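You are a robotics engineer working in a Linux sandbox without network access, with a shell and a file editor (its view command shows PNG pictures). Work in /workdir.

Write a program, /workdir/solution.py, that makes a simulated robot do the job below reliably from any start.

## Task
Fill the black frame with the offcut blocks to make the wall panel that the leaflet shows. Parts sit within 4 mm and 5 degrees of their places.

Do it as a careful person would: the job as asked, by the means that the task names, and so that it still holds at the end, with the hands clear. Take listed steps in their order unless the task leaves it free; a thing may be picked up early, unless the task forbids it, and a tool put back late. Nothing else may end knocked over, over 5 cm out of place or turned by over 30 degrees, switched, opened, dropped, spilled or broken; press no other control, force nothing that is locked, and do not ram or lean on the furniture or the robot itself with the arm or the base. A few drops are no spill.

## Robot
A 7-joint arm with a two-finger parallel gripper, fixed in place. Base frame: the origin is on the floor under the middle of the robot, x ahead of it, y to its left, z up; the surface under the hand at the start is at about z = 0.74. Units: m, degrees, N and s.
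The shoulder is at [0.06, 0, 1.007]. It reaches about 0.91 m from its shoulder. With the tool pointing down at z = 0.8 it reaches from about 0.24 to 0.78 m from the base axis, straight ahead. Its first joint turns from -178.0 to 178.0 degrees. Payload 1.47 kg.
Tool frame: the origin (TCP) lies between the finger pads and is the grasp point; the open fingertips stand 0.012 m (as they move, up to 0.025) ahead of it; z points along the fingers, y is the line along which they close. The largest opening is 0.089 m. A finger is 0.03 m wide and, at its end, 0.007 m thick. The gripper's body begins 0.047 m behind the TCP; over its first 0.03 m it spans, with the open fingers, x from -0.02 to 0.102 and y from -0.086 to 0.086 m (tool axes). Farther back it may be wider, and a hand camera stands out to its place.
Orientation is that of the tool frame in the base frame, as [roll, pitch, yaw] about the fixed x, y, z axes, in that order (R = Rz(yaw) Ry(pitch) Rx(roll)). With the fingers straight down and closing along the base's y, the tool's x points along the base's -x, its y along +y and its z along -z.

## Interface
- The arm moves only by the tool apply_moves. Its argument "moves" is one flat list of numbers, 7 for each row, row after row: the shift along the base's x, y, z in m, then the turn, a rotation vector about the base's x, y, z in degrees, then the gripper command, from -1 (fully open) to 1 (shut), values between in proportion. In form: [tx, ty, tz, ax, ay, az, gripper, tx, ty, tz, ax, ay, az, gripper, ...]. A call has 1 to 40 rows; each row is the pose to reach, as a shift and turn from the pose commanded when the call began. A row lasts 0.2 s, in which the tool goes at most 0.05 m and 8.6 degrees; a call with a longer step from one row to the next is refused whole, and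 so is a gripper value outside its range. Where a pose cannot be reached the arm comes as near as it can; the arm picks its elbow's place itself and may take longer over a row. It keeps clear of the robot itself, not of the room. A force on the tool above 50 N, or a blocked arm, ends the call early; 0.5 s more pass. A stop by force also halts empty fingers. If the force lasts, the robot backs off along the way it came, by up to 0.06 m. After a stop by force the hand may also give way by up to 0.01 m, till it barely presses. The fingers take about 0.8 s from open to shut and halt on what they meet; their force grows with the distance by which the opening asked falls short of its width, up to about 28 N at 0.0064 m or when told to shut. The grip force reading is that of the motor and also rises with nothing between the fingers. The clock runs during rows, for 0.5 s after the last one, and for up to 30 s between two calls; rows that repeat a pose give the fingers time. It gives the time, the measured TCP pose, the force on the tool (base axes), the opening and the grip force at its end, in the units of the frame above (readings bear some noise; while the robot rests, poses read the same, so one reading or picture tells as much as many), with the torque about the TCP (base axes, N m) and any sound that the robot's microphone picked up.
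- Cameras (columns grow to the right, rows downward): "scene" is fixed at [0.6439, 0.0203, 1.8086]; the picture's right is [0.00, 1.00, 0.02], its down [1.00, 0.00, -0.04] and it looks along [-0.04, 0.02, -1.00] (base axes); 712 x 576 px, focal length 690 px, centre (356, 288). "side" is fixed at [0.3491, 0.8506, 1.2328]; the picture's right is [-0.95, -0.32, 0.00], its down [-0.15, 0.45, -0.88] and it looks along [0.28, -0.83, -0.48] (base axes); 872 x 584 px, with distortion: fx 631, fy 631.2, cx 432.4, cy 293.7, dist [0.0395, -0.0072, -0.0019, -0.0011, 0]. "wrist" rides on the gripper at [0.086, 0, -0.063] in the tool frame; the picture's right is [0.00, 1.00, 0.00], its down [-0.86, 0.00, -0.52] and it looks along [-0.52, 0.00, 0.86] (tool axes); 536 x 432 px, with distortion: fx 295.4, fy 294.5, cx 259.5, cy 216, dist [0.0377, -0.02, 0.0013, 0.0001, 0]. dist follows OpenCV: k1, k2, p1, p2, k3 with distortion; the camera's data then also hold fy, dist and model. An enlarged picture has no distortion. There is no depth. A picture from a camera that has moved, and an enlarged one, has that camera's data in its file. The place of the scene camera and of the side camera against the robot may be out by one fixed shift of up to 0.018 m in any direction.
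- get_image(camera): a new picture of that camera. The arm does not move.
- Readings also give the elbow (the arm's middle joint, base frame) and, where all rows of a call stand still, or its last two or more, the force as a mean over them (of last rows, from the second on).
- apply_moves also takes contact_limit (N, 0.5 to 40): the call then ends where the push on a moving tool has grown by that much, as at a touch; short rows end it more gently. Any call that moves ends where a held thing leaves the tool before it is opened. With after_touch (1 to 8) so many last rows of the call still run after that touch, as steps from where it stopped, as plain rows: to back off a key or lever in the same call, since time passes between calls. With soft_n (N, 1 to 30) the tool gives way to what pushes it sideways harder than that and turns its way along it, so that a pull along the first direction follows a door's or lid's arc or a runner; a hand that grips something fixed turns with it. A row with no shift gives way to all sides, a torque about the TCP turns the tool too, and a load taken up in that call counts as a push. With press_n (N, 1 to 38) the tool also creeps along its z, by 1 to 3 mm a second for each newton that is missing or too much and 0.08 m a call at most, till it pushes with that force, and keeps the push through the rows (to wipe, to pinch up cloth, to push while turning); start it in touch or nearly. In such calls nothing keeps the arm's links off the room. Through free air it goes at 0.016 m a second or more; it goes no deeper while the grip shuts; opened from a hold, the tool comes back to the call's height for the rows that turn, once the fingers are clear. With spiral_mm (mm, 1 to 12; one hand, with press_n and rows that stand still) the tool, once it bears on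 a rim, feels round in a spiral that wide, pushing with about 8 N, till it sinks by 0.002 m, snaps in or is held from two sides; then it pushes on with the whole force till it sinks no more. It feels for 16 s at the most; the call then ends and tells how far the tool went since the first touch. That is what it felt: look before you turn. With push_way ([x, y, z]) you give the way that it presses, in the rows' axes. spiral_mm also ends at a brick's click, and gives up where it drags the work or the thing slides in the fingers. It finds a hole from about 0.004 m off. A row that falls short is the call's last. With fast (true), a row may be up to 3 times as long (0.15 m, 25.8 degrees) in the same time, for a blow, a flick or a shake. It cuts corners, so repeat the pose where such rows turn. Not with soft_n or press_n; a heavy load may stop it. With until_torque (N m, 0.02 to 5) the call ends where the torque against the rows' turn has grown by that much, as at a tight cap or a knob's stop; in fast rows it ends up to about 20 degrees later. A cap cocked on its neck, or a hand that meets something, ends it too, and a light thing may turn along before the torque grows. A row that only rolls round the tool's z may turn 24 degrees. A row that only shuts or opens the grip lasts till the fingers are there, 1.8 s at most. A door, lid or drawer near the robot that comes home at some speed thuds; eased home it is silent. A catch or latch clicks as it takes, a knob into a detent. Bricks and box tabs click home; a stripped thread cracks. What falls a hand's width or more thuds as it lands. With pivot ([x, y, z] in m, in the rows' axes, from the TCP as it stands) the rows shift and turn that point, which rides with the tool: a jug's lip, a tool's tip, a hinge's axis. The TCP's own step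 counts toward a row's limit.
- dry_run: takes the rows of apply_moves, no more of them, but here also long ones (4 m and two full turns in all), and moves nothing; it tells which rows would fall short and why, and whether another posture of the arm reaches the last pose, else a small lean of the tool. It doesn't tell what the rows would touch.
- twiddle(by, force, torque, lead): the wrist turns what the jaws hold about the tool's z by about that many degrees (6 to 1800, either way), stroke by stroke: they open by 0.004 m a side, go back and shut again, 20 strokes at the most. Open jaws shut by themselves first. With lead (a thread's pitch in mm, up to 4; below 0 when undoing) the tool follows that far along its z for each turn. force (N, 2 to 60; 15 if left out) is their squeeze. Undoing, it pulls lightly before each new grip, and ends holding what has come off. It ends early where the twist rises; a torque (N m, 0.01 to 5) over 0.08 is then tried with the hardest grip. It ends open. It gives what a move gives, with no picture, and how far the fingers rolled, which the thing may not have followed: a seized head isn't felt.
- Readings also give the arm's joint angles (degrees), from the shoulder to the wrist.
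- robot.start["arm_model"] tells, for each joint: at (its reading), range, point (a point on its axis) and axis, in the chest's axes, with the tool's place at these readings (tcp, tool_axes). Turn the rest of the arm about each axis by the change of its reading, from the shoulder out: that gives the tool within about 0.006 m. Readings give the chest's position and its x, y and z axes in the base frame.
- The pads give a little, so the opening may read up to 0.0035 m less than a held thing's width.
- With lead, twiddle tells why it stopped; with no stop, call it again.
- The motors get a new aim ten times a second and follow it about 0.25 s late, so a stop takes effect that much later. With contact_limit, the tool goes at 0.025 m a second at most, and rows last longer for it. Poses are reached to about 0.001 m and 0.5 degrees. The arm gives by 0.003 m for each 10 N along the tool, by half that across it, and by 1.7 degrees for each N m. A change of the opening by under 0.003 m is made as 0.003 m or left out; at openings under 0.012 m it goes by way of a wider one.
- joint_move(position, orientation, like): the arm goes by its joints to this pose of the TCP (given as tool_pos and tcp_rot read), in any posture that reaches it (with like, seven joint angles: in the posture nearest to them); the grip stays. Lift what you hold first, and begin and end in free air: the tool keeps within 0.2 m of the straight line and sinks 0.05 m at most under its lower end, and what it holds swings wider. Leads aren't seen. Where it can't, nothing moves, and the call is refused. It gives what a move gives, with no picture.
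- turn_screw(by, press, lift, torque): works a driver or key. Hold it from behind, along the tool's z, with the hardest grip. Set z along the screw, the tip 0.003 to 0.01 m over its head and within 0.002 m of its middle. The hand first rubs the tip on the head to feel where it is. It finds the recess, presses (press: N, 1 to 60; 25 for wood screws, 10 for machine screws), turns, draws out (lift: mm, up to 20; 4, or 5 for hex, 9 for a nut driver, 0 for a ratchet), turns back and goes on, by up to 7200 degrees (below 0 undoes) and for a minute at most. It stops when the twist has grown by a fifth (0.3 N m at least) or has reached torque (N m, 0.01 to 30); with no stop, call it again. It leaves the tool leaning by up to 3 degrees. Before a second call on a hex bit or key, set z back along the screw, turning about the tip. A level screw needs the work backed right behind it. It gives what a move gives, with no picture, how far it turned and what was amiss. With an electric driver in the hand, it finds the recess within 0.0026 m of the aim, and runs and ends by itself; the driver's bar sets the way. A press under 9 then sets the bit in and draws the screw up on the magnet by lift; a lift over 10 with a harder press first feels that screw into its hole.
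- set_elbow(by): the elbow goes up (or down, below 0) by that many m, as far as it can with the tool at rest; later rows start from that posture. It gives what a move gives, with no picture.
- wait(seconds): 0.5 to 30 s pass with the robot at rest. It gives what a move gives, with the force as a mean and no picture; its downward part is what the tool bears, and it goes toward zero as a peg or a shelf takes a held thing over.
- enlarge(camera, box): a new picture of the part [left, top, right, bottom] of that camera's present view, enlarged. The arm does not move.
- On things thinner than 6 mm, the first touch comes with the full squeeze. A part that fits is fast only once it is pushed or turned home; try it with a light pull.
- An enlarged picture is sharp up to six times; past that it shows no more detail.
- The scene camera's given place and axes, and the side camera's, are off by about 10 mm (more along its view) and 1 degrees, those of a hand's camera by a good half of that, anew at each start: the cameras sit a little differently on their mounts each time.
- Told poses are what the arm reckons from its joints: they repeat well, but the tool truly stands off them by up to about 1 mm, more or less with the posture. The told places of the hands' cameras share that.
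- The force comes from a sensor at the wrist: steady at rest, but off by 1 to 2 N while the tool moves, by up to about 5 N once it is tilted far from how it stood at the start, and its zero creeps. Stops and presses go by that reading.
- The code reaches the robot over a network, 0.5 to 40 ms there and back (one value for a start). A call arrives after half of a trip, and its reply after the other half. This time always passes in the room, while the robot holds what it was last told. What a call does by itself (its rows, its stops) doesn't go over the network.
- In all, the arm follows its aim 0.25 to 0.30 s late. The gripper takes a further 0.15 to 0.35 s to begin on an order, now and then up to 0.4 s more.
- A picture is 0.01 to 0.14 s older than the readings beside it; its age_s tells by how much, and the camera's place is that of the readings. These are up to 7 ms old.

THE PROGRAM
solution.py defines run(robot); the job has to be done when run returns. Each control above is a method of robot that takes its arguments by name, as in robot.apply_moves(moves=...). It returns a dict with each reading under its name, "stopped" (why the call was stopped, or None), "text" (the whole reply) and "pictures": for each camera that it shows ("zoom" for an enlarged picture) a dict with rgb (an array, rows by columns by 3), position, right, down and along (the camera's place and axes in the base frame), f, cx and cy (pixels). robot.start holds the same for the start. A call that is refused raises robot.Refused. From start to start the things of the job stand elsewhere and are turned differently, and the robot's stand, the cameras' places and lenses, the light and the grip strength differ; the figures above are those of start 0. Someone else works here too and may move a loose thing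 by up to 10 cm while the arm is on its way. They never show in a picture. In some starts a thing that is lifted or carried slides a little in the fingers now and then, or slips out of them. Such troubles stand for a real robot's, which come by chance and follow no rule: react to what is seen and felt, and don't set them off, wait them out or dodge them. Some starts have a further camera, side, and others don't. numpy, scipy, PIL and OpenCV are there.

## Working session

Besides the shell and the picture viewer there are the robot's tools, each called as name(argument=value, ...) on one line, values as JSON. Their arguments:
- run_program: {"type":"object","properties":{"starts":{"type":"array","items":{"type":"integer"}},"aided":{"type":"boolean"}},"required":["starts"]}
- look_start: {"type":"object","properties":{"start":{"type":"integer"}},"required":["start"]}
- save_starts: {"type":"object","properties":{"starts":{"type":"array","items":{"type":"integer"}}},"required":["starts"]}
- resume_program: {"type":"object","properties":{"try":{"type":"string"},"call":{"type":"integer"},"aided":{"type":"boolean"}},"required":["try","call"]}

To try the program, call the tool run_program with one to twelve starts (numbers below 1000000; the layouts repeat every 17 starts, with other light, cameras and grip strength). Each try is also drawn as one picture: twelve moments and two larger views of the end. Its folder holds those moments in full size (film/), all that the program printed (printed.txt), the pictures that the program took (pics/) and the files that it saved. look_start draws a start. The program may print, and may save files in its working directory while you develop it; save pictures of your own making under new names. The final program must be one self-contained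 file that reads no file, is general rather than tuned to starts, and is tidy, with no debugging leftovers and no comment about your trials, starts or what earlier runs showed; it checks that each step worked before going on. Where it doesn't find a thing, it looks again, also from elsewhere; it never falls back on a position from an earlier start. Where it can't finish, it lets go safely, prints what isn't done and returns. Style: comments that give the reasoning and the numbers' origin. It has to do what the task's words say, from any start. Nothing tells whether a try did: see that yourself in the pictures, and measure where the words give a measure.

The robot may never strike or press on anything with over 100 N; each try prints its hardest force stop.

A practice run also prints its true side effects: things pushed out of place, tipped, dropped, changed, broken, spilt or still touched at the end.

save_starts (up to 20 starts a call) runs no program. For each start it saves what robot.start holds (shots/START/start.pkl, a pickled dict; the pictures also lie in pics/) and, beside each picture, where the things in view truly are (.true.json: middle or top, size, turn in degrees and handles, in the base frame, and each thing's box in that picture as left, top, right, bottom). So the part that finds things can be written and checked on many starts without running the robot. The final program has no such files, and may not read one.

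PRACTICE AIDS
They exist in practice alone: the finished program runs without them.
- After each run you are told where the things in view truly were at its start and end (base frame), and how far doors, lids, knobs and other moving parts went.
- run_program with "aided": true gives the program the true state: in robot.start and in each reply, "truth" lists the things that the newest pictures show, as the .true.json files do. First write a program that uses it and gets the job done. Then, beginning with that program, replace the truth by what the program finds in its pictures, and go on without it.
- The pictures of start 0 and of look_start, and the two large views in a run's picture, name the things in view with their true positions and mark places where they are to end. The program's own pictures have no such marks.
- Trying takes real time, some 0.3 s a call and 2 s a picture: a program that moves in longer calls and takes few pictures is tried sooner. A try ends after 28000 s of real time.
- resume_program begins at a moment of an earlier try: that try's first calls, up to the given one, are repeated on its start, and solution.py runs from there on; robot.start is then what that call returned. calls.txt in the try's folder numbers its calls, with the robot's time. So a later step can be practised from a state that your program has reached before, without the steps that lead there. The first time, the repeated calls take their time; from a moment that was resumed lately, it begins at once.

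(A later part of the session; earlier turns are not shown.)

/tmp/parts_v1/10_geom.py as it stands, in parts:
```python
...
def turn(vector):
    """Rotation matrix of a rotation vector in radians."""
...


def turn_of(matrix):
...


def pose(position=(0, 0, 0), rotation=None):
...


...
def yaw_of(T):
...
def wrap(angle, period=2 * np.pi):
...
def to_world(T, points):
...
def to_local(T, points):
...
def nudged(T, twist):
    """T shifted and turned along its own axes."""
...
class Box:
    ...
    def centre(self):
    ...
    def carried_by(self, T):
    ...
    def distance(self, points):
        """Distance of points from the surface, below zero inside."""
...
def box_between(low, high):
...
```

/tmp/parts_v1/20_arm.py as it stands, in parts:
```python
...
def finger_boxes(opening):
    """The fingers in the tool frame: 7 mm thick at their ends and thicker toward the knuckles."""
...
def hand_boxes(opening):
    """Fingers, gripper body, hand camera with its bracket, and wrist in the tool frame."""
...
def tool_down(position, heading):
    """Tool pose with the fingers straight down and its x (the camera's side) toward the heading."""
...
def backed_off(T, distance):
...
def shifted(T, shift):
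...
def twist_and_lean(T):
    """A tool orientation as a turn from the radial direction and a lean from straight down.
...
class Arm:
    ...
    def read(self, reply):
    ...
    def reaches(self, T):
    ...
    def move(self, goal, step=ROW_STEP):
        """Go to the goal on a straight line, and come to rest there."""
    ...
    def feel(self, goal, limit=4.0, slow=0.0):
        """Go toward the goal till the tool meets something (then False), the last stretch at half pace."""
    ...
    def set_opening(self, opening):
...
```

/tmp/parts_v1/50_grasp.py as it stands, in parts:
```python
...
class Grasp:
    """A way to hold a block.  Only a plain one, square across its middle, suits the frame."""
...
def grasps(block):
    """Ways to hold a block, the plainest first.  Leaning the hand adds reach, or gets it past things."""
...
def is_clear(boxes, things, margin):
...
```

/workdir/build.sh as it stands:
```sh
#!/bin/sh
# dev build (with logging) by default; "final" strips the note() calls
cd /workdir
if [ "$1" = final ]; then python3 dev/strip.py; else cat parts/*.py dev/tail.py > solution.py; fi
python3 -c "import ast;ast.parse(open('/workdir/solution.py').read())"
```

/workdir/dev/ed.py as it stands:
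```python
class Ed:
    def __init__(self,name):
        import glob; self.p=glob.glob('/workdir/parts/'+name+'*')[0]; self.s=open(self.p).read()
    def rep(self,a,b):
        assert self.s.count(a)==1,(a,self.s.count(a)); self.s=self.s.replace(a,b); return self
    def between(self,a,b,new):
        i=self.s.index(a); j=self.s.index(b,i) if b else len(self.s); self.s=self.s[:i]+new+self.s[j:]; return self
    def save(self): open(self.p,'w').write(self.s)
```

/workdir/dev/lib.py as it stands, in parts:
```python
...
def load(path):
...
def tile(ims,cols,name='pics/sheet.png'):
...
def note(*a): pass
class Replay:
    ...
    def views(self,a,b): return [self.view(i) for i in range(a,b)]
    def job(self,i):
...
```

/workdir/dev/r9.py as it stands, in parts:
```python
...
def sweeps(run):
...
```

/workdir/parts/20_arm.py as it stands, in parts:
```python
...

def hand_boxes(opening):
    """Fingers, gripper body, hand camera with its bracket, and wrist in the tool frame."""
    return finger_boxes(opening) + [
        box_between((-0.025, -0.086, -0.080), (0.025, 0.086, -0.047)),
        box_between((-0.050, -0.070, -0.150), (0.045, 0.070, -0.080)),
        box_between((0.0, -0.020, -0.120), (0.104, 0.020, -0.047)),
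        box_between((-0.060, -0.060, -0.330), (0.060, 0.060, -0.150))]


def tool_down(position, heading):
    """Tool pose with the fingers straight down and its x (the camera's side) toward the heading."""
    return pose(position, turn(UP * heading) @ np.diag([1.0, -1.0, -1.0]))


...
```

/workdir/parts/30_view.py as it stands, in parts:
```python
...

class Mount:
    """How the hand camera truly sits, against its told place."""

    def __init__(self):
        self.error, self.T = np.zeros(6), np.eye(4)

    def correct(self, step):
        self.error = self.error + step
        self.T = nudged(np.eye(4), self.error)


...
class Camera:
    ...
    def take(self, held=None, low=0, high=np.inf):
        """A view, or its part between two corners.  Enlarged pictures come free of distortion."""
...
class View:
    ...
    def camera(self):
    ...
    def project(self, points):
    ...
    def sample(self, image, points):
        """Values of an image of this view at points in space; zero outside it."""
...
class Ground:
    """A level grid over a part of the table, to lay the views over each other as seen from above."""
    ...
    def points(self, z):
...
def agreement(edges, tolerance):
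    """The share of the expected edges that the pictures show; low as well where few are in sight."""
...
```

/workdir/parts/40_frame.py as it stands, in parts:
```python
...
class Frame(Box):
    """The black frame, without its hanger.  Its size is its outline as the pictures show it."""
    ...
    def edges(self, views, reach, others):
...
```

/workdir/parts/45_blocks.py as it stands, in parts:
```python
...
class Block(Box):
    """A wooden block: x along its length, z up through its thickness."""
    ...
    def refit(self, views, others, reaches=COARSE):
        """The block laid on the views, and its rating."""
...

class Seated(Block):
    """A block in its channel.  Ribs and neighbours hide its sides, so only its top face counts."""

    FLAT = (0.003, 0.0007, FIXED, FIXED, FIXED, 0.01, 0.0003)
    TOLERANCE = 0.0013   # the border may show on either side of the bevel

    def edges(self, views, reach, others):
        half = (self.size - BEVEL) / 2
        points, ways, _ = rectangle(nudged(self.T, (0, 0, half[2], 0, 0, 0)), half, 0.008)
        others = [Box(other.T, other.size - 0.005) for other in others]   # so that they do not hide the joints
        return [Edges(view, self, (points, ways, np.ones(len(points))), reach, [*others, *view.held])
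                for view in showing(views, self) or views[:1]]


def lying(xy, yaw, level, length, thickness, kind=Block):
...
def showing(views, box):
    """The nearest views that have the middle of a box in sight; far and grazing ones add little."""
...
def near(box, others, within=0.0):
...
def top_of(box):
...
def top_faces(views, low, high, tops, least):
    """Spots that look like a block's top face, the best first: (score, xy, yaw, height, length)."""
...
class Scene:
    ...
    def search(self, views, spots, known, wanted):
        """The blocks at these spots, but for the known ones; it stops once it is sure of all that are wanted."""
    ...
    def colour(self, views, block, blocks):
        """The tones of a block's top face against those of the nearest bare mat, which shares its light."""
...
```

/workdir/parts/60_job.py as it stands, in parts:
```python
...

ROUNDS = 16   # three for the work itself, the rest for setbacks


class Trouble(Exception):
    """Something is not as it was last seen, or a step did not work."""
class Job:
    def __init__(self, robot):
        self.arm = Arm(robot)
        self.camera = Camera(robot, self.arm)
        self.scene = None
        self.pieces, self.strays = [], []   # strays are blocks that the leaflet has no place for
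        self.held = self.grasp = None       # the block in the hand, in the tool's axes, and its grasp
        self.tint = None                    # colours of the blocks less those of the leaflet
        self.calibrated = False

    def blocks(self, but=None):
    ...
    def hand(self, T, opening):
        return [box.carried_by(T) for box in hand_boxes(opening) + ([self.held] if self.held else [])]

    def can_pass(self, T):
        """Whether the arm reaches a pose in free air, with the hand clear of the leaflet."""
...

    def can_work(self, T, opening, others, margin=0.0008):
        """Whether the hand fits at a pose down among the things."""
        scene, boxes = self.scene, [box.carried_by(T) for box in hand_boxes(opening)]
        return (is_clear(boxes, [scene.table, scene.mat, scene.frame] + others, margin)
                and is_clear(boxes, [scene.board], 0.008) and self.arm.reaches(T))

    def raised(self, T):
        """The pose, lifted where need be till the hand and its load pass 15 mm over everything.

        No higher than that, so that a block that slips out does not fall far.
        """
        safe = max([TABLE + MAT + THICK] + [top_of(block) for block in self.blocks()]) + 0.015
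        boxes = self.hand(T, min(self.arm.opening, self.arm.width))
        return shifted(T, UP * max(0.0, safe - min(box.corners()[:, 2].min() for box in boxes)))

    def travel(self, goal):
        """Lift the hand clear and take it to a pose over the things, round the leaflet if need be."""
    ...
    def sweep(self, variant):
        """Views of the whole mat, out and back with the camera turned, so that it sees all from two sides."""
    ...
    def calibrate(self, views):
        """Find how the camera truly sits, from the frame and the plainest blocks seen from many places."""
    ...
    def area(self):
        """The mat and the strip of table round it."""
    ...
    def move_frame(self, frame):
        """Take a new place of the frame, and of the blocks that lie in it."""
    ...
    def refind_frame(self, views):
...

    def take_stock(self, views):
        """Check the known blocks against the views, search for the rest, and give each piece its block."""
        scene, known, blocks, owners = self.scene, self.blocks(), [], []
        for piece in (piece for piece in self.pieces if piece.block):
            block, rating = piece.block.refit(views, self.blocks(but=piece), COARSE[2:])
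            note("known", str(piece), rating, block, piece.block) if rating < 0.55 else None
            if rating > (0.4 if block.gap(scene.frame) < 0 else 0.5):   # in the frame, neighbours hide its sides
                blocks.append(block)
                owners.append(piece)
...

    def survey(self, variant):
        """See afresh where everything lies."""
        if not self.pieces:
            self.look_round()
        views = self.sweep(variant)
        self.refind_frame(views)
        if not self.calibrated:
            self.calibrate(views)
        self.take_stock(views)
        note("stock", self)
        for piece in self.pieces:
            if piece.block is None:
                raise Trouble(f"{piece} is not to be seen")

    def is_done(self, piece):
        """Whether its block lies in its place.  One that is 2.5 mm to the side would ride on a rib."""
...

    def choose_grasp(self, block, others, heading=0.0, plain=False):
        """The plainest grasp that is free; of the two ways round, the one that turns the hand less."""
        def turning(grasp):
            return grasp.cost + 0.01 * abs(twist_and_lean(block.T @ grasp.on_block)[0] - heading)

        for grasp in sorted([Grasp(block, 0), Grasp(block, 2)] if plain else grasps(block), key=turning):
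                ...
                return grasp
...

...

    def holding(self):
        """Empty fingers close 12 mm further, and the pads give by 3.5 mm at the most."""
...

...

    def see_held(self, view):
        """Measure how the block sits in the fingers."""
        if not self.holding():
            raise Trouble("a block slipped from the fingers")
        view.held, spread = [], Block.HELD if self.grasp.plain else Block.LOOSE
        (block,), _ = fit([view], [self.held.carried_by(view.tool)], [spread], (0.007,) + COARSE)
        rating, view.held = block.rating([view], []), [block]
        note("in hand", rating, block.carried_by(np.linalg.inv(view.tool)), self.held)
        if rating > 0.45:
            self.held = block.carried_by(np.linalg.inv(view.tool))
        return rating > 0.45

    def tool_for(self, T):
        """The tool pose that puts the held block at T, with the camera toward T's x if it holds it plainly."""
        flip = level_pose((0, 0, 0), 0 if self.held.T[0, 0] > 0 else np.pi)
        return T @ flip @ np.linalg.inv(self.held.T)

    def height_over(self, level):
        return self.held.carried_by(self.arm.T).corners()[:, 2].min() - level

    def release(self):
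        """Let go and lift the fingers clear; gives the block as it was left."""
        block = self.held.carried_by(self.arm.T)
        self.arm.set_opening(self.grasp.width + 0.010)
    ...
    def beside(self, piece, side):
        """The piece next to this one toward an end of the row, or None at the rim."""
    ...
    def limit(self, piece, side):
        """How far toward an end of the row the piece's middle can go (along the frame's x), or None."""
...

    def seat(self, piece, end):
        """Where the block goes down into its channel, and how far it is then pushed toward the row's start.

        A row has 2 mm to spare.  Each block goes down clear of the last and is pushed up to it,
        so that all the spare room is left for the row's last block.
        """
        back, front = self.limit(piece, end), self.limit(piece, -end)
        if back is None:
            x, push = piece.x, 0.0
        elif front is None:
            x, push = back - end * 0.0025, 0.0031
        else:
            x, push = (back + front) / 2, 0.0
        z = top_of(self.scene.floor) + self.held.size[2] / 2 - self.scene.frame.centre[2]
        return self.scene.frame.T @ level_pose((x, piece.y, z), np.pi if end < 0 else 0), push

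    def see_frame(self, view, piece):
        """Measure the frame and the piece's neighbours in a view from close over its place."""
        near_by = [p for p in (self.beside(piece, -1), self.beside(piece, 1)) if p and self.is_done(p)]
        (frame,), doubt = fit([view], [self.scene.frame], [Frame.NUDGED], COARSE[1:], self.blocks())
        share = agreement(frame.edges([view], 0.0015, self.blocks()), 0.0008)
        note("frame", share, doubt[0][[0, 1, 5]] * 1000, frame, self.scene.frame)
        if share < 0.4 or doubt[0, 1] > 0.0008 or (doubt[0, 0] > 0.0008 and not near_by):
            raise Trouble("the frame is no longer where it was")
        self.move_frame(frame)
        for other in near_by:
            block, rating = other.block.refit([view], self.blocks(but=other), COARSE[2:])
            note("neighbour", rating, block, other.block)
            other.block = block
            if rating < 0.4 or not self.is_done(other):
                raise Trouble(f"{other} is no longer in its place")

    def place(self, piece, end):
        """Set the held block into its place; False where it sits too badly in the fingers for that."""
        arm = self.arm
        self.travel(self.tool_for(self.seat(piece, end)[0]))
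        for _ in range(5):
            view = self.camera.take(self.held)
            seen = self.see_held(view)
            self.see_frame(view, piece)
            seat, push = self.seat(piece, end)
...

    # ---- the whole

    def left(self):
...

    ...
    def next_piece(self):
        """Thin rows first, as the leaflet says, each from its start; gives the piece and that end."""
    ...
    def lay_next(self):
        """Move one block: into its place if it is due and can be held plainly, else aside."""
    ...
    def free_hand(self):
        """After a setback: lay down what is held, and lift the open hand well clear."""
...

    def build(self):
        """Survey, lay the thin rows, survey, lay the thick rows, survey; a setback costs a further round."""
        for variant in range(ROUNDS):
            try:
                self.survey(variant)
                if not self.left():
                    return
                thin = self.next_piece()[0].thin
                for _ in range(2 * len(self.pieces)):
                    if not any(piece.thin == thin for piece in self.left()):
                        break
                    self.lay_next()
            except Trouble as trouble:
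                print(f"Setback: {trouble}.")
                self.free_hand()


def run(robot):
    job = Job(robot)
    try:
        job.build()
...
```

View /workdir/pics/sheet.png

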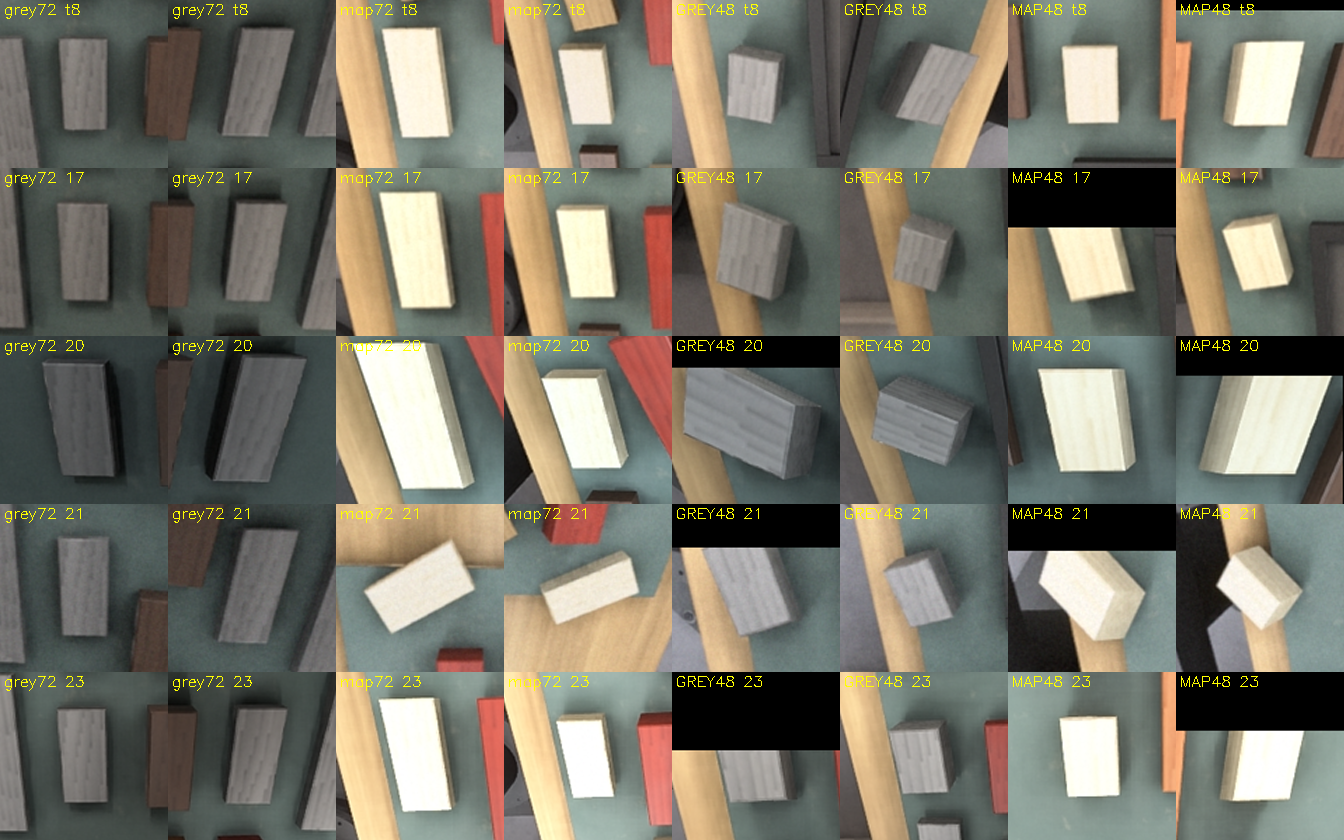

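```bash
cd /workdir && cat > dev/r13.py <<'E'
exec(open('dev/r9.py').read().split("if __name__")[0])
N='oak96 wal48 grey72 red72 RED48 MAP120 WAL72 CHE48 grey120 che72 map96 WAL96 MAP48 RED96 GREY48 map72 che96 oak48 wal72'.split()
def raw(self, views, block, blocks):
        grid = np.array(list(itertools.product(np.linspace(-0.4, 0.4, 7), np.linspace(-0.35, 0.35, 5), [0.5])))
        face = to_world(block.T, grid * block.size)
        bare = Ground(block.centre - 0.2, block.centre + 0.2, 0.008).points(TABLE + MAT).reshape(-1, 3)
        bare = bare[np.all(np.abs(to_local(self.mat.T, bare)[:, :2]) < self.mat.size[:2] / 2 - 0.008, axis=1)]
        things = near(block, blocks, 0.2) + [self.frame]
        bare = bare[np.min([thing.distance(bare) for thing in things], axis=0) > 0.014]
        bare = bare[np.argsort(block.distance(bare))[:60]]
        found = []
        for view in showing(views, block):
            top, mat = (points[view.sample(view.free, points) > 0.99] for points in (face, bare))
            if len(top) > 10 and len(mat) > 10:
                found.append((np.median(view.sample(view.light, top), axis=0)-12 , np.median(view.sample(view.light, mat), axis=0)-12, np.percentile(view.sample(view.light, mat),80, axis=0)-12))
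        return np.array(found)
D={}
for run in sys.argv[1:]:
    R=Replay('runs/'+run); S=sweeps(run)
    for a,b,nx in S:
        j=R.job(min(nx,R.n-1))
        if all(p.block for p in j.pieces):
            V=R.views(a,b); D[run,a]=([raw(j.scene,V,p.block,j.blocks()) for p in j.pieces],np.array([p.colour for p in j.pieces]),[j.is_done(p) for p in j.pieces],[(p.length,p.thin) for p in j.pieces])
pickle.dump(D,open('dev/colours.pkl','wb'))
seen=set()
for (run,a),(C,P,done,_) in D.items():
    if run in seen: continue
    seen.add(run); print(run,a)
    for k in (2,8,14,5,10,12,15): print('  %-8s'%N[k],' | '.join('%3d %3d %3d / %3d'%(*t,m[1]) for t,m,_ in C[k][:4]))
E
python3 dev/r13.py 011_start8 012_start17 012_start20 012_start21 012_start23
```

```text
011_start8 6
  grey72   123 118 114 /  90 | 118 114 111 /  86 | 121 116 112 /  87 | 108 104  98 /  78
  grey120  121 116 112 / 106 | 118 112 108 / 102 | 116 112 108 /  97 | 109 104 101 /  90
  GREY48   183 177 173 / 133 | 161 154 151 / 121 | 182 177 173 / 135 | 175 170 164 / 134
  MAP120   197 180 152 /  90 | 195 178 151 /  86 | 198 181 151 /  92 | 176 160 134 /  81
  map96    254 254 232 / 149 | 254 245 223 / 144 | 254 252 227 / 146 | 245 232 211 / 135
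  MAP48    251 239 220 / 137 | 254 254 236 / 148 | 254 246 229 / 144 | 254 254 232 / 142
  map72    254 246 225 / 153 | 246 236 219 / 147 | 254 254 232 / 160 | 254 254 229 / 157
012_start17 6
  grey72   111 106 101 /  82 | 124 118 113 /  87 | 116 111 105 /  81 | 117 111 106 /  84
  grey120  115 109 104 /  87 | 122 116 111 /  91 | 119 114 107 / 102 | 119 114 108 /  89
  GREY48   142 136 129 / 100 | 138 133 127 / 101 | 149 144 137 / 103 | 153 148 141 / 102
  MAP120   190 171 141 /  72 | 185 167 137 /  70 | 179 161 132 /  65 | 191 172 142 /  71
  map96    247 229 191 / 118 | 250 231 194 / 122 | 238 221 185 / 116 | 254 238 200 / 126
  MAP48    254 243 206 / 122 | 254 243 204 / 128 | 254 251 214 / 133 | 250 236 201 / 124
  map72    254 251 213 / 131 | 254 253 216 / 135 | 254 245 214 / 129 | 254 254 232 / 139
012_start20 24
  grey72    80  81  81 /  63 |  91  92  94 /  73 |  88  89  90 /  71 |  91  93  93 /  70
  grey120   93  90  88 /  68 | 110 107 104 /  78 | 103 101  98 /  76 | 110 108 106 /  76
  GREY48   136 139 142 /  96 | 133 137 139 / 106 | 135 139 142 / 111 | 153 156 159 / 103
  MAP120   150 144 125 /  70 | 133 126 108 /  60 | 121 116  98 /  53 | 130 124 105 /  56
  map96    228 226 204 / 115 | 241 240 219 / 112 | 222 219 198 / 108 | 233 231 208 / 116
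  MAP48    241 241 222 / 115 | 241 243 224 / 140 | 250 252 233 / 142 | 232 233 214 / 121
  map72    254 254 241 / 147 | 252 254 241 / 145 | 243 246 229 / 139 | 235 237 219 / 130
012_start21 6
  grey72   113 113 113 /  92 | 108 106 107 /  89 | 115 113 113 /  92 | 120 119 119 /  93
  grey120  117 116 115 / 100 | 109 107 107 /  97 | 117 115 115 /  99 | 120 118 118 / 102
  GREY48   173 172 174 / 122 | 173 173 175 / 119 | 173 172 174 / 120 | 173 171 171 / 124
  MAP120   202 189 165 /  94 | 186 174 153 /  79 | 192 179 157 /  81 | 191 178 155 /  87
  map96    240 232 216 / 136 | 243 236 224 / 137 | 252 244 227 / 141 | 239 231 216 / 136
  MAP48    251 246 233 / 152 | 250 244 234 / 150 | 244 239 232 / 147 | 254 249 234 / 149
  map72    238 232 218 / 140 | 241 234 216 / 137 | 252 245 227 / 143 | 254 247 229 / 140
012_start23 6
  grey72   122 119 117 /  78 | 118 114 110 /  80 | 111 107 103 /  75 | 120 116 113 /  74
  grey120  140 137 134 /  79 | 137 133 129 /  80 | 129 126 122 /  82 | 148 146 144 /  74
  GREY48   164 161 157 / 100 | 173 170 167 / 124 | 165 161 157 / 126 | 184 182 180 / 122
  MAP120   177 160 134 /  95 | 176 160 134 /  75 | 172 156 130 /  60 | 183 166 139 /  79
  map96    255 255 246 / 157 | 255 255 245 / 154 | 255 255 242 / 155 | 254 254 253 / 158
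  MAP48    254 254 247 / 153 | 255 255 253 / 154 | 255 255 252 / 156 | 255 255 247 / 155
  map72    255 255 249 / 164 | 255 255 255 / 172 | 254 255 252 / 165 | 255 255 249 / 162
```

```bash
cd /workdir && cat > dev/r14.py <<'E'
exec(open('dev/lib.py').read())
np.set_printoptions(precision=2)
N='oak96 wal48 grey72 red72 RED48 MAP120 WAL72 CHE48 grey120 che72 map96 WAL96 MAP48 RED96 GREY48 map72 che96 oak48 wal72'.split()
D=pickle.load(open('dev/colours.pkl','rb'))
def tones(v,sh): 
    return np.log(v+12+np.maximum(v-200,0)**2/sh)@TONES
for sh,w,wb,nv in [(1e9,1,1,3),(35,1,1,3),(35,.7,1,3),(35,.5,1,3),(25,.7,1,3),(35,.7,1.5,3),(35,.7,1,6),(35,.7,1.5,6)]:
    out=[];worst=[];gen=[];res=[]
    for key,(C,P,done,kind) in D.items():
        if any(len(c)==0 for c in C): continue
        X=np.array([np.median((tones(c[:,0],sh)-tones(c[:,1],sh)*[w,1,1])[:nv],axis=0) for c in C])*[wb,1,1]; P=P*[wb,1,1]*0.8
        X=X-X.mean(0); P=P-P.mean(0)
        m=min((2*(P[i]-P[k])@(X[i]-X[k])/(2*(P[i]-P[k])@(P[i]-P[k])),N[i],N[k]) for i in range(19) for k in range(i) if kind[i]==kind[k])
        g=min((2*(P[i]-P[k])@(X[i]-X[k])/(2*(P[i]-P[k])@(P[i]-P[k])),N[i],N[k]) for i in range(19) for k in range(19) if N[i][:3].lower()=='map' and N[k][:3].lower()=='gre')
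        out.append((round(m[0],2),*m[1:],key[0][-2:],key[1])); gen.append((round(g[0],2),*g[1:],key[0][-2:],key[1])); res.append(np.linalg.norm(X-P,axis=1).max())
    print(sh,w,wb,nv,'n',len(out),sorted(out)[:3],'\n     any',sorted(gen)[:2],'resid',np.sort(res)[::-1][:4])
E
python3 dev/r14.py
```

```text
1000000000.0 1 1 3 n 37 [(np.float64(0.13), 'map72', 'grey72', '23', 6), (np.float64(0.15), 'GREY48', 'MAP48', '23', 248), (np.float64(0.18), 'GREY48', 'MAP48', '23', 69)] 
     any [(np.float64(-0.2), 'map72', 'grey120', '23', 6), (np.float64(0.14), 'map96', 'grey120', '23', 174)] resid [0.28 0.26 0.26 0.25]
35 1 1 3 n 37 [(np.float64(0.08), 'MAP48', 'CHE48', '17', 191), (np.float64(0.11), 'MAP48', 'CHE48', '17', 25), (np.float64(0.14), 'MAP48', 'CHE48', '17', 6)] 
     any [(np.float64(0.42), 'map96', 'grey120', '23', 174), (np.float64(0.47), 'map72', 'grey120', '23', 6)] resid [0.32 0.31 0.28 0.27]
35 0.7 1 3 n 37 [(np.float64(0.1), 'MAP48', 'CHE48', '17', 191), (np.float64(0.12), 'MAP48', 'CHE48', '17', 25), (np.float64(0.15), 'MAP48', 'CHE48', '17', 6)] 
     any [(np.float64(0.4), 'map96', 'grey120', '23', 174), (np.float64(0.48), 'map96', 'grey120', '23', 129)] resid [0.31 0.31 0.28 0.28]
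35 0.5 1 3 n 37 [(np.float64(0.11), 'MAP48', 'CHE48', '17', 191), (np.float64(0.12), 'MAP48', 'CHE48', '17', 25), (np.float64(0.15), 'MAP48', 'CHE48', '17', 6)] 
     any [(np.float64(0.38), 'map96', 'grey120', '23', 174), (np.float64(0.41), 'MAP120', 'GREY48', '23', 233)] resid [0.31 0.31 0.29 0.28]
25 0.7 1 3 n 37 [(np.float64(-0.03), 'CHE48', 'RED48', '23', 263), (np.float64(-0.03), 'MAP48', 'CHE48', '17', 191), (np.float64(-0.0), 'MAP48', 'CHE48', '17', 25)] 
     any [(np.float64(0.49), 'map96', 'grey120', '23', 174), (np.float64(0.57), 'map96', 'grey120', '23', 129)] resid [0.39 0.36 0.35 0.34]
35 0.7 1.5 3 n 37 [(np.float64(0.25), 'MAP48', 'CHE48', '17', 191), (np.float64(0.27), 'MAP48', 'CHE48', '17', 25), (np.float64(0.29), 'MAP48', 'CHE48', '17', 159)] 
     any [(np.float64(0.49), 'MAP120', 'GREY48', '23', 233), (np.float64(0.51), 'MAP120', 'GREY48', '23', 159)] resid [0.32 0.31 0.31 0.29]
35 0.7 1 6 n 37 [(np.float64(0.22), 'MAP48', 'CHE48', '17', 6), (np.float64(0.27), 'MAP48', 'CHE48', '17', 113), (np.float64(0.28), 'map96', 'oak96', '17', 25)] 
     any [(np.float64(0.42), 'map96', 'grey120', '23', 174), (np.float64(0.57), 'MAP120', 'GREY48', '23', 159)] resid [0.28 0.28 0.27 0.27]
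35 0.7 1.5 6 n 37 [(np.float64(0.37), 'MAP48', 'CHE48', '17', 6), (np.float64(0.42), 'MAP48', 'CHE48', '17', 113), (np.float64(0.43), 'CHE48', 'RED48', '23', 69)] 
     any [(np.float64(0.45), 'MAP120', 'GREY48', '23', 189), (np.float64(0.46), 'MAP120', 'GREY48', '23', 159)] resid [0.3  0.3  0.3  0.29]
```

```bash
cd /workdir && cat > dev/r15.py <<'E'
exec(open('dev/r9.py').read().split("if __name__")[0])
D=pickle.load(open('dev/colours.pkl','rb'))
for key in [('012_start17',6),('012_start17',191),('012_start23',263),('012_start20',24)]:
    C=D[key][0]
    for k in (7,12,4): print(key,k,' | '.join('%3d %3d %3d / %3d'%(*t,m[1]) for t,m,_ in C[k][:6]))
R=Replay('runs/012_start17'); a,b,nx=sweeps('012_start17')[0]; j=R.job(nx); V=R.views(a,b); ims=[]
for k in (7,12):
    bl=j.pieces[k].block
    for v in showing(V,bl)[:6]:
        c=v.project(bl.centre); half=60; scale=1.6
        M=np.float32([[scale,0,(half-c[0])*scale],[0,scale,(half-c[1])*scale]])
        ims.append(cv2.warpAffine(v.rgb[:,:,::-1],M,(int(2*half*scale),)*2,flags=cv2.INTER_CUBIC))
tile(ims,6)
E
python3 dev/r15.py
```

```text
('012_start17', 6) 7 198 152 129 / 113 | 206 153 124 / 123 | 208 158 131 / 121 | 195 144 116 / 117 | 175 112  74 / 115 | 193 135 104 / 116
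('012_start17', 6) 12 254 243 206 / 122 | 254 243 204 / 128 | 254 251 214 / 133 | 250 236 201 / 124 | 252 237 199 / 127 | 254 239 201 / 131
('012_start17', 6) 4 134  59  51 /  75 | 136  65  58 /  71 | 129  53  44 /  71 | 140  68  61 /  73 | 126  53  45 /  69 | 110  49  43 /  60
('012_start17', 191) 7 189 145 121 / 110 | 210 162 137 / 121 | 191 135 105 / 122 | 201 142 109 / 124 | 191 121  80 / 130
('012_start17', 191) 12 254 242 203 / 113 | 248 232 195 / 125 | 254 242 204 / 134 | 254 247 212 / 132 | 254 253 212 / 141 | 249 236 204 / 125
('012_start17', 191) 4 162  69  58 / 124 | 167  78  68 / 125 | 155  63  50 / 119 | 159  78  69 / 115 | 160  65  53 / 129
('012_start23', 263) 7 242 168 122 / 163 | 253 173 121 / 172 | 254 184 139 / 172 | 235 167 127 / 157 | 224 150 101 / 152 | 236 159 106 / 162
('012_start23', 263) 12 255 255 254 / 161 | 255 254 253 / 159 | 254 255 254 / 169 | 255 254 254 / 167 | 251 251 239 / 150 | 254 255 250 / 155
('012_start23', 263) 4 134  61  54 /  97 | 128  62  56 /  76 | 131  64  58 /  87 | 138  64  56 / 101 | 139  68  61 /  92 | 129  58  50 /  96
('012_start20', 24) 7 163 112  81 / 109 | 157 106  75 / 105 | 170 121  92 / 112 | 159 107  75 / 107 | 163 116  91 /  95 | 162 109  78 / 108
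('012_start20', 24) 12 241 241 222 / 115 | 241 243 224 / 140 | 250 252 233 / 142 | 232 233 214 / 121 | 234 233 213 / 102 | 247 249 230 / 139
('012_start20', 24) 4 106  51  46 /  77 | 105  53  50 /  74 | 101  45  40 /  73 | 109  54  51 /  75 | 102  46  42 /  67 |  86  45  42 /  58
```

View /workdir/pics/sheet.png

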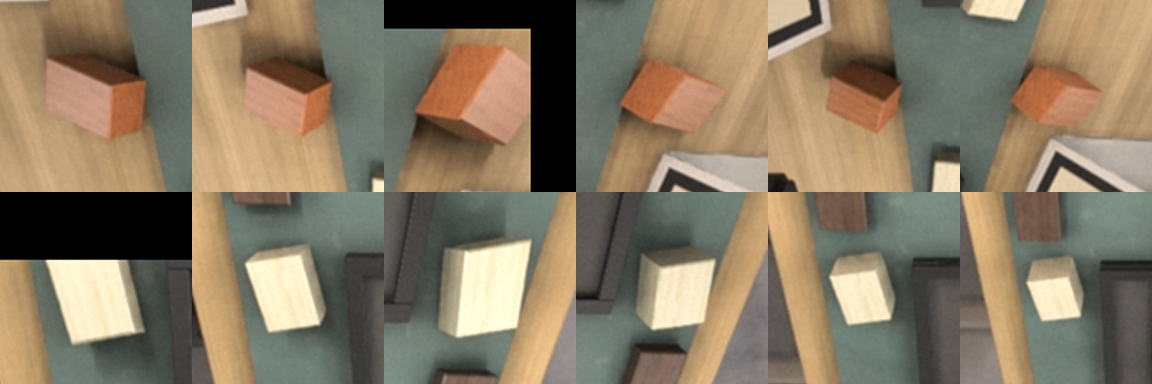

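```bash
cd /workdir && cat > dev/r14.py <<'E'
exec(open('dev/lib.py').read())
np.set_printoptions(precision=2)
N='oak96 wal48 grey72 red72 RED48 MAP120 WAL72 CHE48 grey120 che72 map96 WAL96 MAP48 RED96 GREY48 map72 che96 oak48 wal72'.split()
D=pickle.load(open('dev/colours.pkl','rb'))
def tones(v,sh): 
    t=np.log(v+12)@TONES
    g=v.mean(axis=-1)
    t[...,0]+=0.45*np.log(1+np.maximum(g-190,0)**2/sh/(g+12))
    return t
for sh,w,wb,mode in itertools.product([40],[1,.7],[1,1.5,2],['near3','all','low3','low2']):
    out=[];gen=[];res=[]
    for key,(C,P,done,kind) in D.items():
        if any(len(c)==0 for c in C): continue
        X=[]
        for c in C:
            t=(tones(c[:,0],sh)-tones(c[:,1],sh)*[w,1,1])
            if mode=='near3': x=np.median(t[:3],axis=0)
            elif mode=='all': x=np.median(t,axis=0)
            else:
                o=np.argsort(-(t[:,1]+t[:,2]))[:int(mode[-1])]; x=np.r_[np.median(t[:,0]),np.mean(t[o,1:],axis=0)]
            X.append(x)
        X=np.array(X)*[wb,1,1]; P=P*[wb,1,1]*0.85
        X=X-X.mean(0); P=P-P.mean(0)
        f=lambda i,k:(float(round((P[i]-P[k])@(X[i]-X[k])/((P[i]-P[k])@(P[i]-P[k])),2)),N[i],N[k],key[0][-2:])
        out.append(min(f(i,k) for i in range(19) for k in range(i) if kind[i]==kind[k]))
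        gen.append(min(f(i,k) for i in range(19) for k in range(i) if N[i][:3].lower()!=N[k][:3].lower()))
        res.append(np.linalg.norm(X-P,axis=1).max())
    print(sh,w,wb,mode,sorted(out)[0],'any',sorted(gen)[0],'resid',np.sort(res)[::-1][:2])
E
python3 dev/r14.py
```

```text
40 1 1 near3 (0.48, 'MAP48', 'CHE48', '17') any (-0.24, 'CHE48', 'oak96', '17') resid [0.29 0.28]
40 1 1 all (0.53, 'che72', 'red72', '20') any (-0.06, 'CHE48', 'oak96', '17') resid [0.27 0.27]
40 1 1 low3 (0.61, 'che72', 'red72', '20') any (0.31, 'CHE48', 'oak96', '17') resid [0.21 0.2 ]
40 1 1 low2 (0.66, 'che72', 'red72', '20') any (0.4, 'map72', 'grey120', '23') resid [0.21 0.2 ]
40 1 1.5 near3 (0.52, 'GREY48', 'CHE48', '17') any (-0.34, 'CHE48', 'oak96', '17') resid [0.3  0.29]
40 1 1.5 all (0.53, 'che72', 'red72', '21') any (-0.14, 'CHE48', 'oak96', '17') resid [0.29 0.28]
40 1 1.5 low3 (0.61, 'che72', 'red72', '21') any (0.21, 'CHE48', 'oak96', '17') resid [0.28 0.28]
40 1 1.5 low2 (0.65, 'che72', 'red72', '21') any (0.28, 'grey120', 'WAL72', '20') resid [0.28 0.28]
40 1 2 near3 (0.46, 'che72', 'red72', '21') any (-0.47, 'CHE48', 'oak96', '17') resid [0.37 0.37]
40 1 2 all (0.47, 'che72', 'red72', '21') any (-0.23, 'CHE48', 'oak96', '17') resid [0.36 0.36]
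40 1 2 low3 (0.53, 'che72', 'red72', '21') any (0.08, 'CHE48', 'oak96', '17') resid [0.36 0.36]
40 1 2 low2 (0.57, 'che72', 'red72', '21') any (0.19, 'grey120', 'WAL72', '20') resid [0.36 0.36]
40 0.7 1 near3 (0.49, 'MAP48', 'CHE48', '17') any (-0.23, 'CHE48', 'oak96', '17') resid [0.29 0.28]
40 0.7 1 all (0.52, 'che72', 'red72', '20') any (-0.06, 'CHE48', 'oak96', '17') resid [0.28 0.27]
40 0.7 1 low3 (0.6, 'che72', 'red72', '20') any (0.31, 'CHE48', 'oak96', '17') resid [0.22 0.21]
40 0.7 1 low2 (0.64, 'che72', 'red72', '20') any (0.47, 'CHE48', 'oak96', '17') resid [0.22 0.21]
40 0.7 1.5 near3 (0.51, 'GREY48', 'CHE48', '17') any (-0.32, 'CHE48', 'oak96', '17') resid [0.3 0.3]
40 0.7 1.5 all (0.56, 'che72', 'red72', '20') any (-0.14, 'CHE48', 'oak96', '17') resid [0.31 0.3 ]
40 0.7 1.5 low3 (0.63, 'che72', 'red72', '20') any (0.2, 'CHE48', 'oak96', '17') resid [0.3  0.29]
40 0.7 1.5 low2 (0.67, 'che72', 'red72', '20') any (0.36, 'CHE48', 'oak96', '17') resid [0.3  0.29]
40 0.7 2 near3 (0.5, 'GREY48', 'CHE48', '17') any (-0.43, 'CHE48', 'oak96', '17') resid [0.39 0.39]
40 0.7 2 all (0.55, 'che72', 'red72', '21') any (-0.23, 'CHE48', 'oak96', '17') resid [0.39 0.38]
40 0.7 2 low3 (0.62, 'che72', 'red72', '21') any (0.08, 'CHE48', 'oak96', '17') resid [0.39 0.38]
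40 0.7 2 low2 (0.65, 'che72', 'red72', '21') any (0.23, 'CHE48', 'oak96', '17') resid [0.39 0.38]
```

```bash
cd /workdir && cp -r parts /tmp/parts_v2 && cat > /tmp/e1.py <<'E'
import sys; sys.path.insert(0,'/workdir/dev')
from ed import Ed
Ed('30_view').rep('''class Mount:''','''def unclipped(light):
    """The tones of a colour, with the brightness given back that the camera takes from highlights.

    Its response flattens from about 200 on: sunlit maple reads 255 where it should read 350.
    """
    level = light.mean()
    return np.log(light * (1 + max(level - 200, 0) ** 2 / 40 / level)) @ TONES


class Mount:''').save()
Ed('45_blocks').between('''        found = []
        for view in showing(views, block):   # the first''',None,'''        found = []
        for view in showing(views, block):
            top, mat = (points[view.sample(view.free, points) > 0.99] for points in (face, bare))
            if len(top) > 10 and len(mat) > 10:
                top, mat = (unclipped(np.median(view.sample(view.light, points), axis=0)) for points in (top, mat))
                found.append(top - mat * (0.7, 1, 1))   # the mat's brightness is unsure, for the blocks' shadows
        if not found:
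            return np.full(3, np.nan)
        # Sheen adds white in some views, so the hue is taken from the two that show it deepest.
        deepest = sorted(found, key=lambda tones: -tones[1:].sum())[:2]
        return np.r_[np.median(found, axis=0)[0], np.mean(deepest, axis=0)[1:]]
''').rep('''class Seated(Block):''','''def between_pads(block):
    """A block in the tool's axes as the closing pads leave it: centred, and square to them."""
    across = block.T[:3, np.abs(block.T[1, :3]).argmax()]
    square = turn(np.cross(across * np.sign(across[1]), (0, 1, 0)))
    return Block(pose(block.centre * (1, 0, 1), square @ block.T[:3, :3]), block.size)


class Seated(Block):''').save()

e=Ed('60_job')
e.rep('''ROUNDS = 16   # three for the work itself, the rest for setbacks
''','''PATIENCE = 7   # rounds in a row that may pass without a further block laid
''')
e.rep('''        self.tint = None                    # colours of the blocks less those of the leaflet
''','''        self.off_centre = []                # how far to one side the held blocks have looked
        self.views = []                     # of the last survey
        self.tint = None                    # colours of the blocks less those of the leaflet
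''')
e.between('''    def can_work(''','''    def raised(''','''    def can_work(self, T, opening, others, margin=0.0008):
        """Whether the hand fits at a pose down among the things; the margin is that of the fingers."""
        scene = self.scene
        things = [scene.table, scene.mat, scene.frame] + others
        fingers, body = ([box.carried_by(T) for box in part] for part in (finger_boxes(opening), HAND_BODY))
        return (is_clear(fingers, things, margin) and is_clear(body, things, 0.004)
                and is_clear(fingers + body, [scene.board], 0.008) and self.arm.reaches(T))

''')
e.rep('''for box in hand_boxes(opening) + ([self.held] if self.held else [])]''','''for box in finger_boxes(opening) + HAND_BODY + ([self.held] if self.held else [])]''')
e.between('''    def take_stock(''','''    def survey(''','''    def seated(self, piece, x, y, thickness):
        """The piece's block on the frame's floor, at a place in the frame's axes."""
        frame = self.scene.frame.T
        return lying(to_world(frame, (x, y, 0))[:2], yaw_of(frame), top_of(self.scene.floor), piece.length, thickness, Seated)

    def confirm(self, piece, views):
        """The piece's block where it was last seen, or else in its place in the frame; or None."""
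        guesses = [(self.seated(piece, piece.x, piece.y, THIN if piece.thin else THICK), 0.55)]
        if piece.block:
            guesses.insert(0, (piece.block, 0.35 if self.is_done(piece) else 0.5))
        for guess, least in guesses:
            others = self.blocks(but=piece)
            block, rating = guess.refit(views, others, COARSE[2:])
            note("known", str(piece), least, rating, block, guess) if (rating < 0.55) == (guess is piece.block) else None
            if rating > least and is_clear([block], others, -0.003):
                return block
        return None

    def take_stock(self, views):
        """Check the known blocks against the views, and search for the rest."""
        tops = TABLE + THIN + 0.013 * np.arange(6 if self.blocks() else 3)   # a dropped block may lie on others
        self.strays = []
        for piece in self.pieces:
            piece.block = self.confirm(piece, views)
        blocks = self.blocks()
        if len(blocks) < len(self.pieces):
            spots = top_faces(views, *self.area(), tops, 0.18)
            blocks += self.scene.search(views, spots, blocks, len(self.pieces) - len(blocks))
        if not blocks:
            raise Trouble("no block is to be seen")
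        self.share_out(blocks, views)

    def share_out(self, blocks, views):
        """Give each piece the block of its size whose colour suits it best."""
        colours = np.array([self.scene.colour(views, block, blocks) for block in blocks])
        printed = 0.85 * np.array([piece.colour for piece in self.pieces])   # the print is a little bolder
        tint = np.nanmean(colours, axis=0) - printed.mean(axis=0) if self.tint is None else self.tint
        apart = np.nan_to_num(np.linalg.norm(colours - tint - printed[:, None], axis=2), nan=1.0)
        if self.tint is not None:   # the light differs from place to place, so a known block keeps its piece
            apart /= 1 + np.array([[block is piece.block for block in blocks] for piece in self.pieces])
        misfit = np.array([[abs(block.size[0] - piece.length) > 0.005 or block.thin != piece.thin
                            for block in blocks] for piece in self.pieces])
        cost = np.minimum(apart + misfit, 0.4)   # a block's own colour lies within about 0.2 of the print
        pairs = {i: j for i, j in zip(*optimize.linear_sum_assignment(cost ** 2)) if cost[i, j] < 0.4}
        note("colours", np.array([apart[i, j] for i, j in pairs.items()]))
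        for i, piece in enumerate(self.pieces):
            piece.block = blocks[pairs[i]] if i in pairs else None
            if self.is_done(piece):
                piece.block = Seated(piece.block.T, piece.block.size)
        self.strays = [block for j, block in enumerate(blocks) if j not in pairs.values() and block.rating(views, []) > 0.6]
        if len(pairs) == len(self.pieces) and self.tint is None:
            self.tint = np.mean([colours[j] - printed[i] for i, j in pairs.items()], axis=0)

''')
e.rep('''        views = self.sweep(variant)
        self.refind_frame(views)
        if not self.calibrated:
            self.calibrate(views)
        self.take_stock(views)
''','''        self.views = self.sweep(variant)
        self.refind_frame(self.views)
        if not self.calibrated:
            self.calibrate(self.views)
        self.take_stock(self.views)
''')
e.between('''    def choose_grasp(''','''    def holding(''','''    def is_free(self, block, grasp, others):
        """Whether the hand can get at a block in this way, lift it, and set it down flat elsewhere."""
        T = block.T @ grasp.on_block
        level = Box(nudged(block.T, (0, 0, -block.size[2], 0, 0, 0)), (0.5, 0.5, block.size[2]))
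        return (self.can_work(T, grasp.opening, others + [level]) and self.can_work(T, grasp.width, others + [level])
                and self.can_work(backed_off(T, HOVER / 2), grasp.opening, others)
                and self.can_pass(self.raised(backed_off(T, HOVER))) and self.can_pass(shifted(T, UP * 0.06)))

    def choose_grasp(self, block, others, heading=0.0, plain=False):
        """The plainest grasp that is free, or None; of the two ways round, the one that turns the hand less."""
        def turning(grasp):
            return grasp.cost + 0.01 * abs(twist_and_lean(block.T @ grasp.on_block)[0] - heading)

        ways = sorted([Grasp(block, 0), Grasp(block, 2)] if plain else grasps(block), key=turning)
        return next((grasp for grasp in ways if self.is_free(block, grasp, others)), None)

    def approach(self, piece, heading):
        """Bring the open hand over the piece's block and measure it from there; gives the grasp."""
        others = self.blocks(but=piece)
        for _ in range(3):
            grasp = self.choose_grasp(piece.block, others, heading)
            if grasp is None:
                break
            self.arm.opening = grasp.opening
            self.travel(backed_off(piece.block.T @ grasp.on_block, HOVER))
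            view = self.camera.take()
            # One view tells little of how a block leans, so those of the survey help with that.
            block, _ = piece.block.refit([view] if piece.block.flat else [view] + self.views, others)
            note("look", block.rating([view], others), block, piece.block)
            if block.rating([view], others) < 0.5:
                piece.block = None
                raise Trouble(f"{piece} is no longer where it was")
            piece.block = block
            if self.is_free(block, grasp, others):
                return grasp
        raise Trouble(f"there is no way to take hold of {piece}")

    def pick(self, piece, heading):
        """Take the piece's block from where it lies."""
        arm, grasp = self.arm, self.approach(piece, heading)
        T = piece.block.T @ grasp.on_block
        arm.move(backed_off(T, (arm.T[2, 3] - T[2, 3]) / -T[2, 2]))
        if not arm.feel(T):
            raise Trouble(f"the fingers met something on the way down to {piece}")
        arm.set_opening(grasp.width - 0.012)   # well short of its width, for the full force
        if not -0.005 < arm.width - grasp.width < 0.002:
            raise Trouble(f"the fingers did not close on {piece}")
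        self.held, self.grasp = between_pads(piece.block.carried_by(np.linalg.inv(arm.T))), grasp
        piece.block = None
        note("held", arm.width, grasp.cost, self.held)

''')
e.between('''    def see_held(''','''    def tool_for(''','''    def see_held(self, view):
        """Measure how the block sits in the fingers; False where the view does not show that."""
        if not self.holding():
            raise Trouble("a block slipped from the fingers")
        # It can slide along the pads, most likely downward, and swing a little between them.
        across = np.abs(self.held.T[1, :3])
        spread = np.r_[0.005 - 0.0035 * across, FIXED + 0.03 * across, FIXED]
        view.held, block, rating = [], self.held.carried_by(view.tool), 0.0
        for guess in [Block(shifted(block.T, -UP * slide), block.size) for slide in (0, 0.004, 0.008)]:
            if rating < 0.8:
                (guess,), _ = fit([view], [guess], [spread], COARSE)
                block, rating = max((block, rating), (guess, guess.rating([view], [])), key=lambda pair: pair[1])
        view.held = [block]
        note("in hand", rating, block.carried_by(np.linalg.inv(view.tool)).centre[1] * 1000, block.carried_by(np.linalg.inv(view.tool)), self.held)
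        if rating < 0.45:
            return False
        # The pads centre every block alike, so the median of all its sideways places is the best.
        self.held = block.carried_by(np.linalg.inv(view.tool))
        self.off_centre.append(self.held.centre[1])
        self.held.T[1, 3] = np.median(self.off_centre)
        return True

''')
e.between('''    def seat(''','''    # ---- the whole''','''    def seat(self, piece, end):
        """Where the block comes down, and how far it is pushed toward the row's start before it goes in.

        A row has 2 mm to spare.  Each block comes down clear of the last and pushes the row up
        against the rim, so that all the spare room is left for the row's last block.
        """
        back, front = self.limit(piece, end), self.limit(piece, -end)
        if back is None:
            x, push = piece.x, 0.0
        elif self.beside(piece, -end) and front is not None:   # a gap between two blocks
            x, push = (back + front) / 2, 0.0
        elif self.beside(piece, end) is None:
            x, push = back - end * 0.002, 0.0
        else:
            x, push = back - end * 0.0025, 0.0035 + max(0.0, end * (piece.x - back) + 0.001)
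        T = self.seated(piece, x, piece.y, self.held.size[2]).T
        return nudged(T, (0, 0, 0, 0, 0, np.pi if end < 0 else 0)), push

    def see_frame(self, view, piece):
        """Measure the frame and the piece's neighbours in a view from close over its place."""
        near_by = [p for p in (self.beside(piece, -1), self.beside(piece, 1)) if p and self.is_done(p)]
        (frame,), doubt = fit([view], [self.scene.frame], [Frame.NUDGED], COARSE[1:], self.blocks())
        share = agreement(frame.edges([view], 0.0015, self.blocks()), 0.0008)
        note("frame", share, doubt[0][[0, 1, 5]] * 1000, frame, self.scene.frame)
        if share < 0.4 or (doubt[0, 0] > 0.0012 and not near_by):
            raise Trouble("the frame is no longer where it was")
        self.move_frame(Frame(shifted(frame.T, UP * (self.scene.frame.centre - frame.centre)), frame.size))
        for other in near_by:
            block, rating = other.block.refit([view], self.blocks(but=other), COARSE[2:])
            note("neighbour", rating, block, other.block)
            other.block = block
            if rating < 0.35 or not self.is_done(other):
                raise Trouble(f"{other} is no longer in its place")

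    def line_up(self, piece, end):
        """Bring the held block over its place by sight; False where it sits too badly in the fingers."""
        for _ in range(3):
            self.travel(self.tool_for(self.seat(piece, end)[0]))
            view = self.camera.take(self.held)
            seen = self.see_held(view)
            self.see_frame(view, piece)
            T = self.tool_for(self.seat(piece, end)[0])
            if not seen or not self.can_work(T, WIDTH + 0.010, self.blocks(), margin=-0.002):
                return False
            miss = np.linalg.inv(T) @ self.arm.T
            if np.linalg.norm(miss[:2, 3]) < 0.005 and np.linalg.norm(turn_of(miss[:3, :3])) < np.radians(3):
                break
        return True

    def lower_in(self, piece, end, aside):
        """Lower the held block into its channel; False where it comes to rest on something else."""
        arm, (seat, push) = self.arm, self.seat(piece, end)
        T, way = self.tool_for(nudged(seat, (0, aside, 0, 0, 0, 0))), seat[:3, 0]
        arm.move(shifted(T, UP * (arm.aim[2, 3] - T[2, 3])))
        if not arm.feel(shifted(T, UP * (DEPTH + 0.003)), slow=0.008):
            note("blocked", self.height_over(top_of(self.scene.floor)) * 1000, arm.force)
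            return False
        if push:   # the arm is soft sideways, some 1.5 N a millimetre, so a little too far does no harm
            arm.move(shifted(T, UP * (DEPTH + 0.003) + way * push), 0.0016)
            note("pushed", push * 1000, arm.force, to_local(seat, self.held.carried_by(arm.T).centre) * 1000)
        # With 8 N the block's bevel slides off a rib that it meets.
        arm.feel(shifted(T, way * max(0.0, push - 0.0007) - UP * 0.0025), limit=8.0, slow=0.02)
        note("down", self.height_over(top_of(self.scene.floor)) * 1000, arm.force, to_local(seat, self.held.carried_by(arm.T).centre) * 1000)
        return self.holding() and self.height_over(top_of(self.scene.floor)) < 0.0025

    def place(self, piece, end):
        """Set the held block into its place; False where it sits too badly in the fingers for that."""
        for aside in (0, 0.0012, -0.0012, 0):
            if not self.line_up(piece, end):
                return False
            if self.lower_in(piece, end, aside):
                block = self.release()
                x = to_local(self.scene.frame.T, block.centre)[0]
                self.check_placed(piece, self.seated(piece, x, piece.y, block.size[2]))
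                return True
            note("again")
        raise Trouble(f"{piece} does not go into its place")

    def check_placed(self, piece, block):
        view, piece.block = self.camera.take(), block
        self.see_frame(view, piece)
        piece.block, rating = piece.block.refit([view], self.blocks(but=piece), COARSE[2:])
        note("placed", rating, (to_local(self.scene.frame.T, piece.block.centre)[:2] - (piece.x, piece.y)) * 1000,
             np.degrees(wrap(yaw_of(piece.block.T) - yaw_of(self.scene.frame.T), np.pi)))
        if rating < 0.4 or not self.is_done(piece):
            raise Trouble(f"{piece} did not stay in its place")

''')
e.between('''    def build(''','''

def run(''','''    def build(self):
        """Survey, lay the thin rows, survey, lay the thick rows, survey; a setback costs a further round."""
        most, idle = 0, 0
        for variant in itertools.count():
            try:
                self.survey(variant)
                if not self.left():
                    return
                thin = self.next_piece()[0].thin
                for _ in range(2 * len(self.pieces)):
                    if any(piece.thin == thin for piece in self.left()):
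                        self.lay_next()
            except Trouble as trouble:
                print(f"Setback: {trouble}.")
                self.free_hand()
            laid = len(self.pieces) - len(self.left())
            most, idle = max(most, laid), 0 if laid > most else idle + 1
            if idle >= PATIENCE:
                return
''')
e.save()
Ed('20_arm').between('''def hand_boxes(''','''def tool_down(''','''# Gripper body, hand camera with its bracket, and wrist in the tool frame.
HAND_BODY = [box_between((-0.025, -0.086, -0.080), (0.025, 0.086, -0.047)),
             box_between((-0.050, -0.070, -0.150), (0.045, 0.070, -0.080)),
             box_between((0.0, -0.020, -0.120), (0.104, 0.020, -0.047)),
             box_between((-0.060, -0.060, -0.330), (0.060, 0.060, -0.150))]


''').save()
E
python3 /tmp/e1.py && ./build.sh && grep -n "hand_boxes" parts/* ; python3 dev/r9.py 011_start8 012_start23 2>&1 | tail -4
```

```text
011_start8 present [0.51 0.51 0.58 0.58 0.59] 0.79 absent [0.33 0.33 0.33 0.33 0.3 ] dev max [1.69 0.66 0.16] colour worst/swap margin ['0.14/0.30', '0.12/0.31', '0.12/0.31', '0.17/0.31']
012_start23 present [0.59 0.69 0.73 0.74 0.74] 0.86 absent [0.5  0.45 0.44 0.35 0.33] dev max [1.63 0.66 0.11] colour worst/swap margin ['0.16/0.34', '0.17/0.33', '0.18/0.33']
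```

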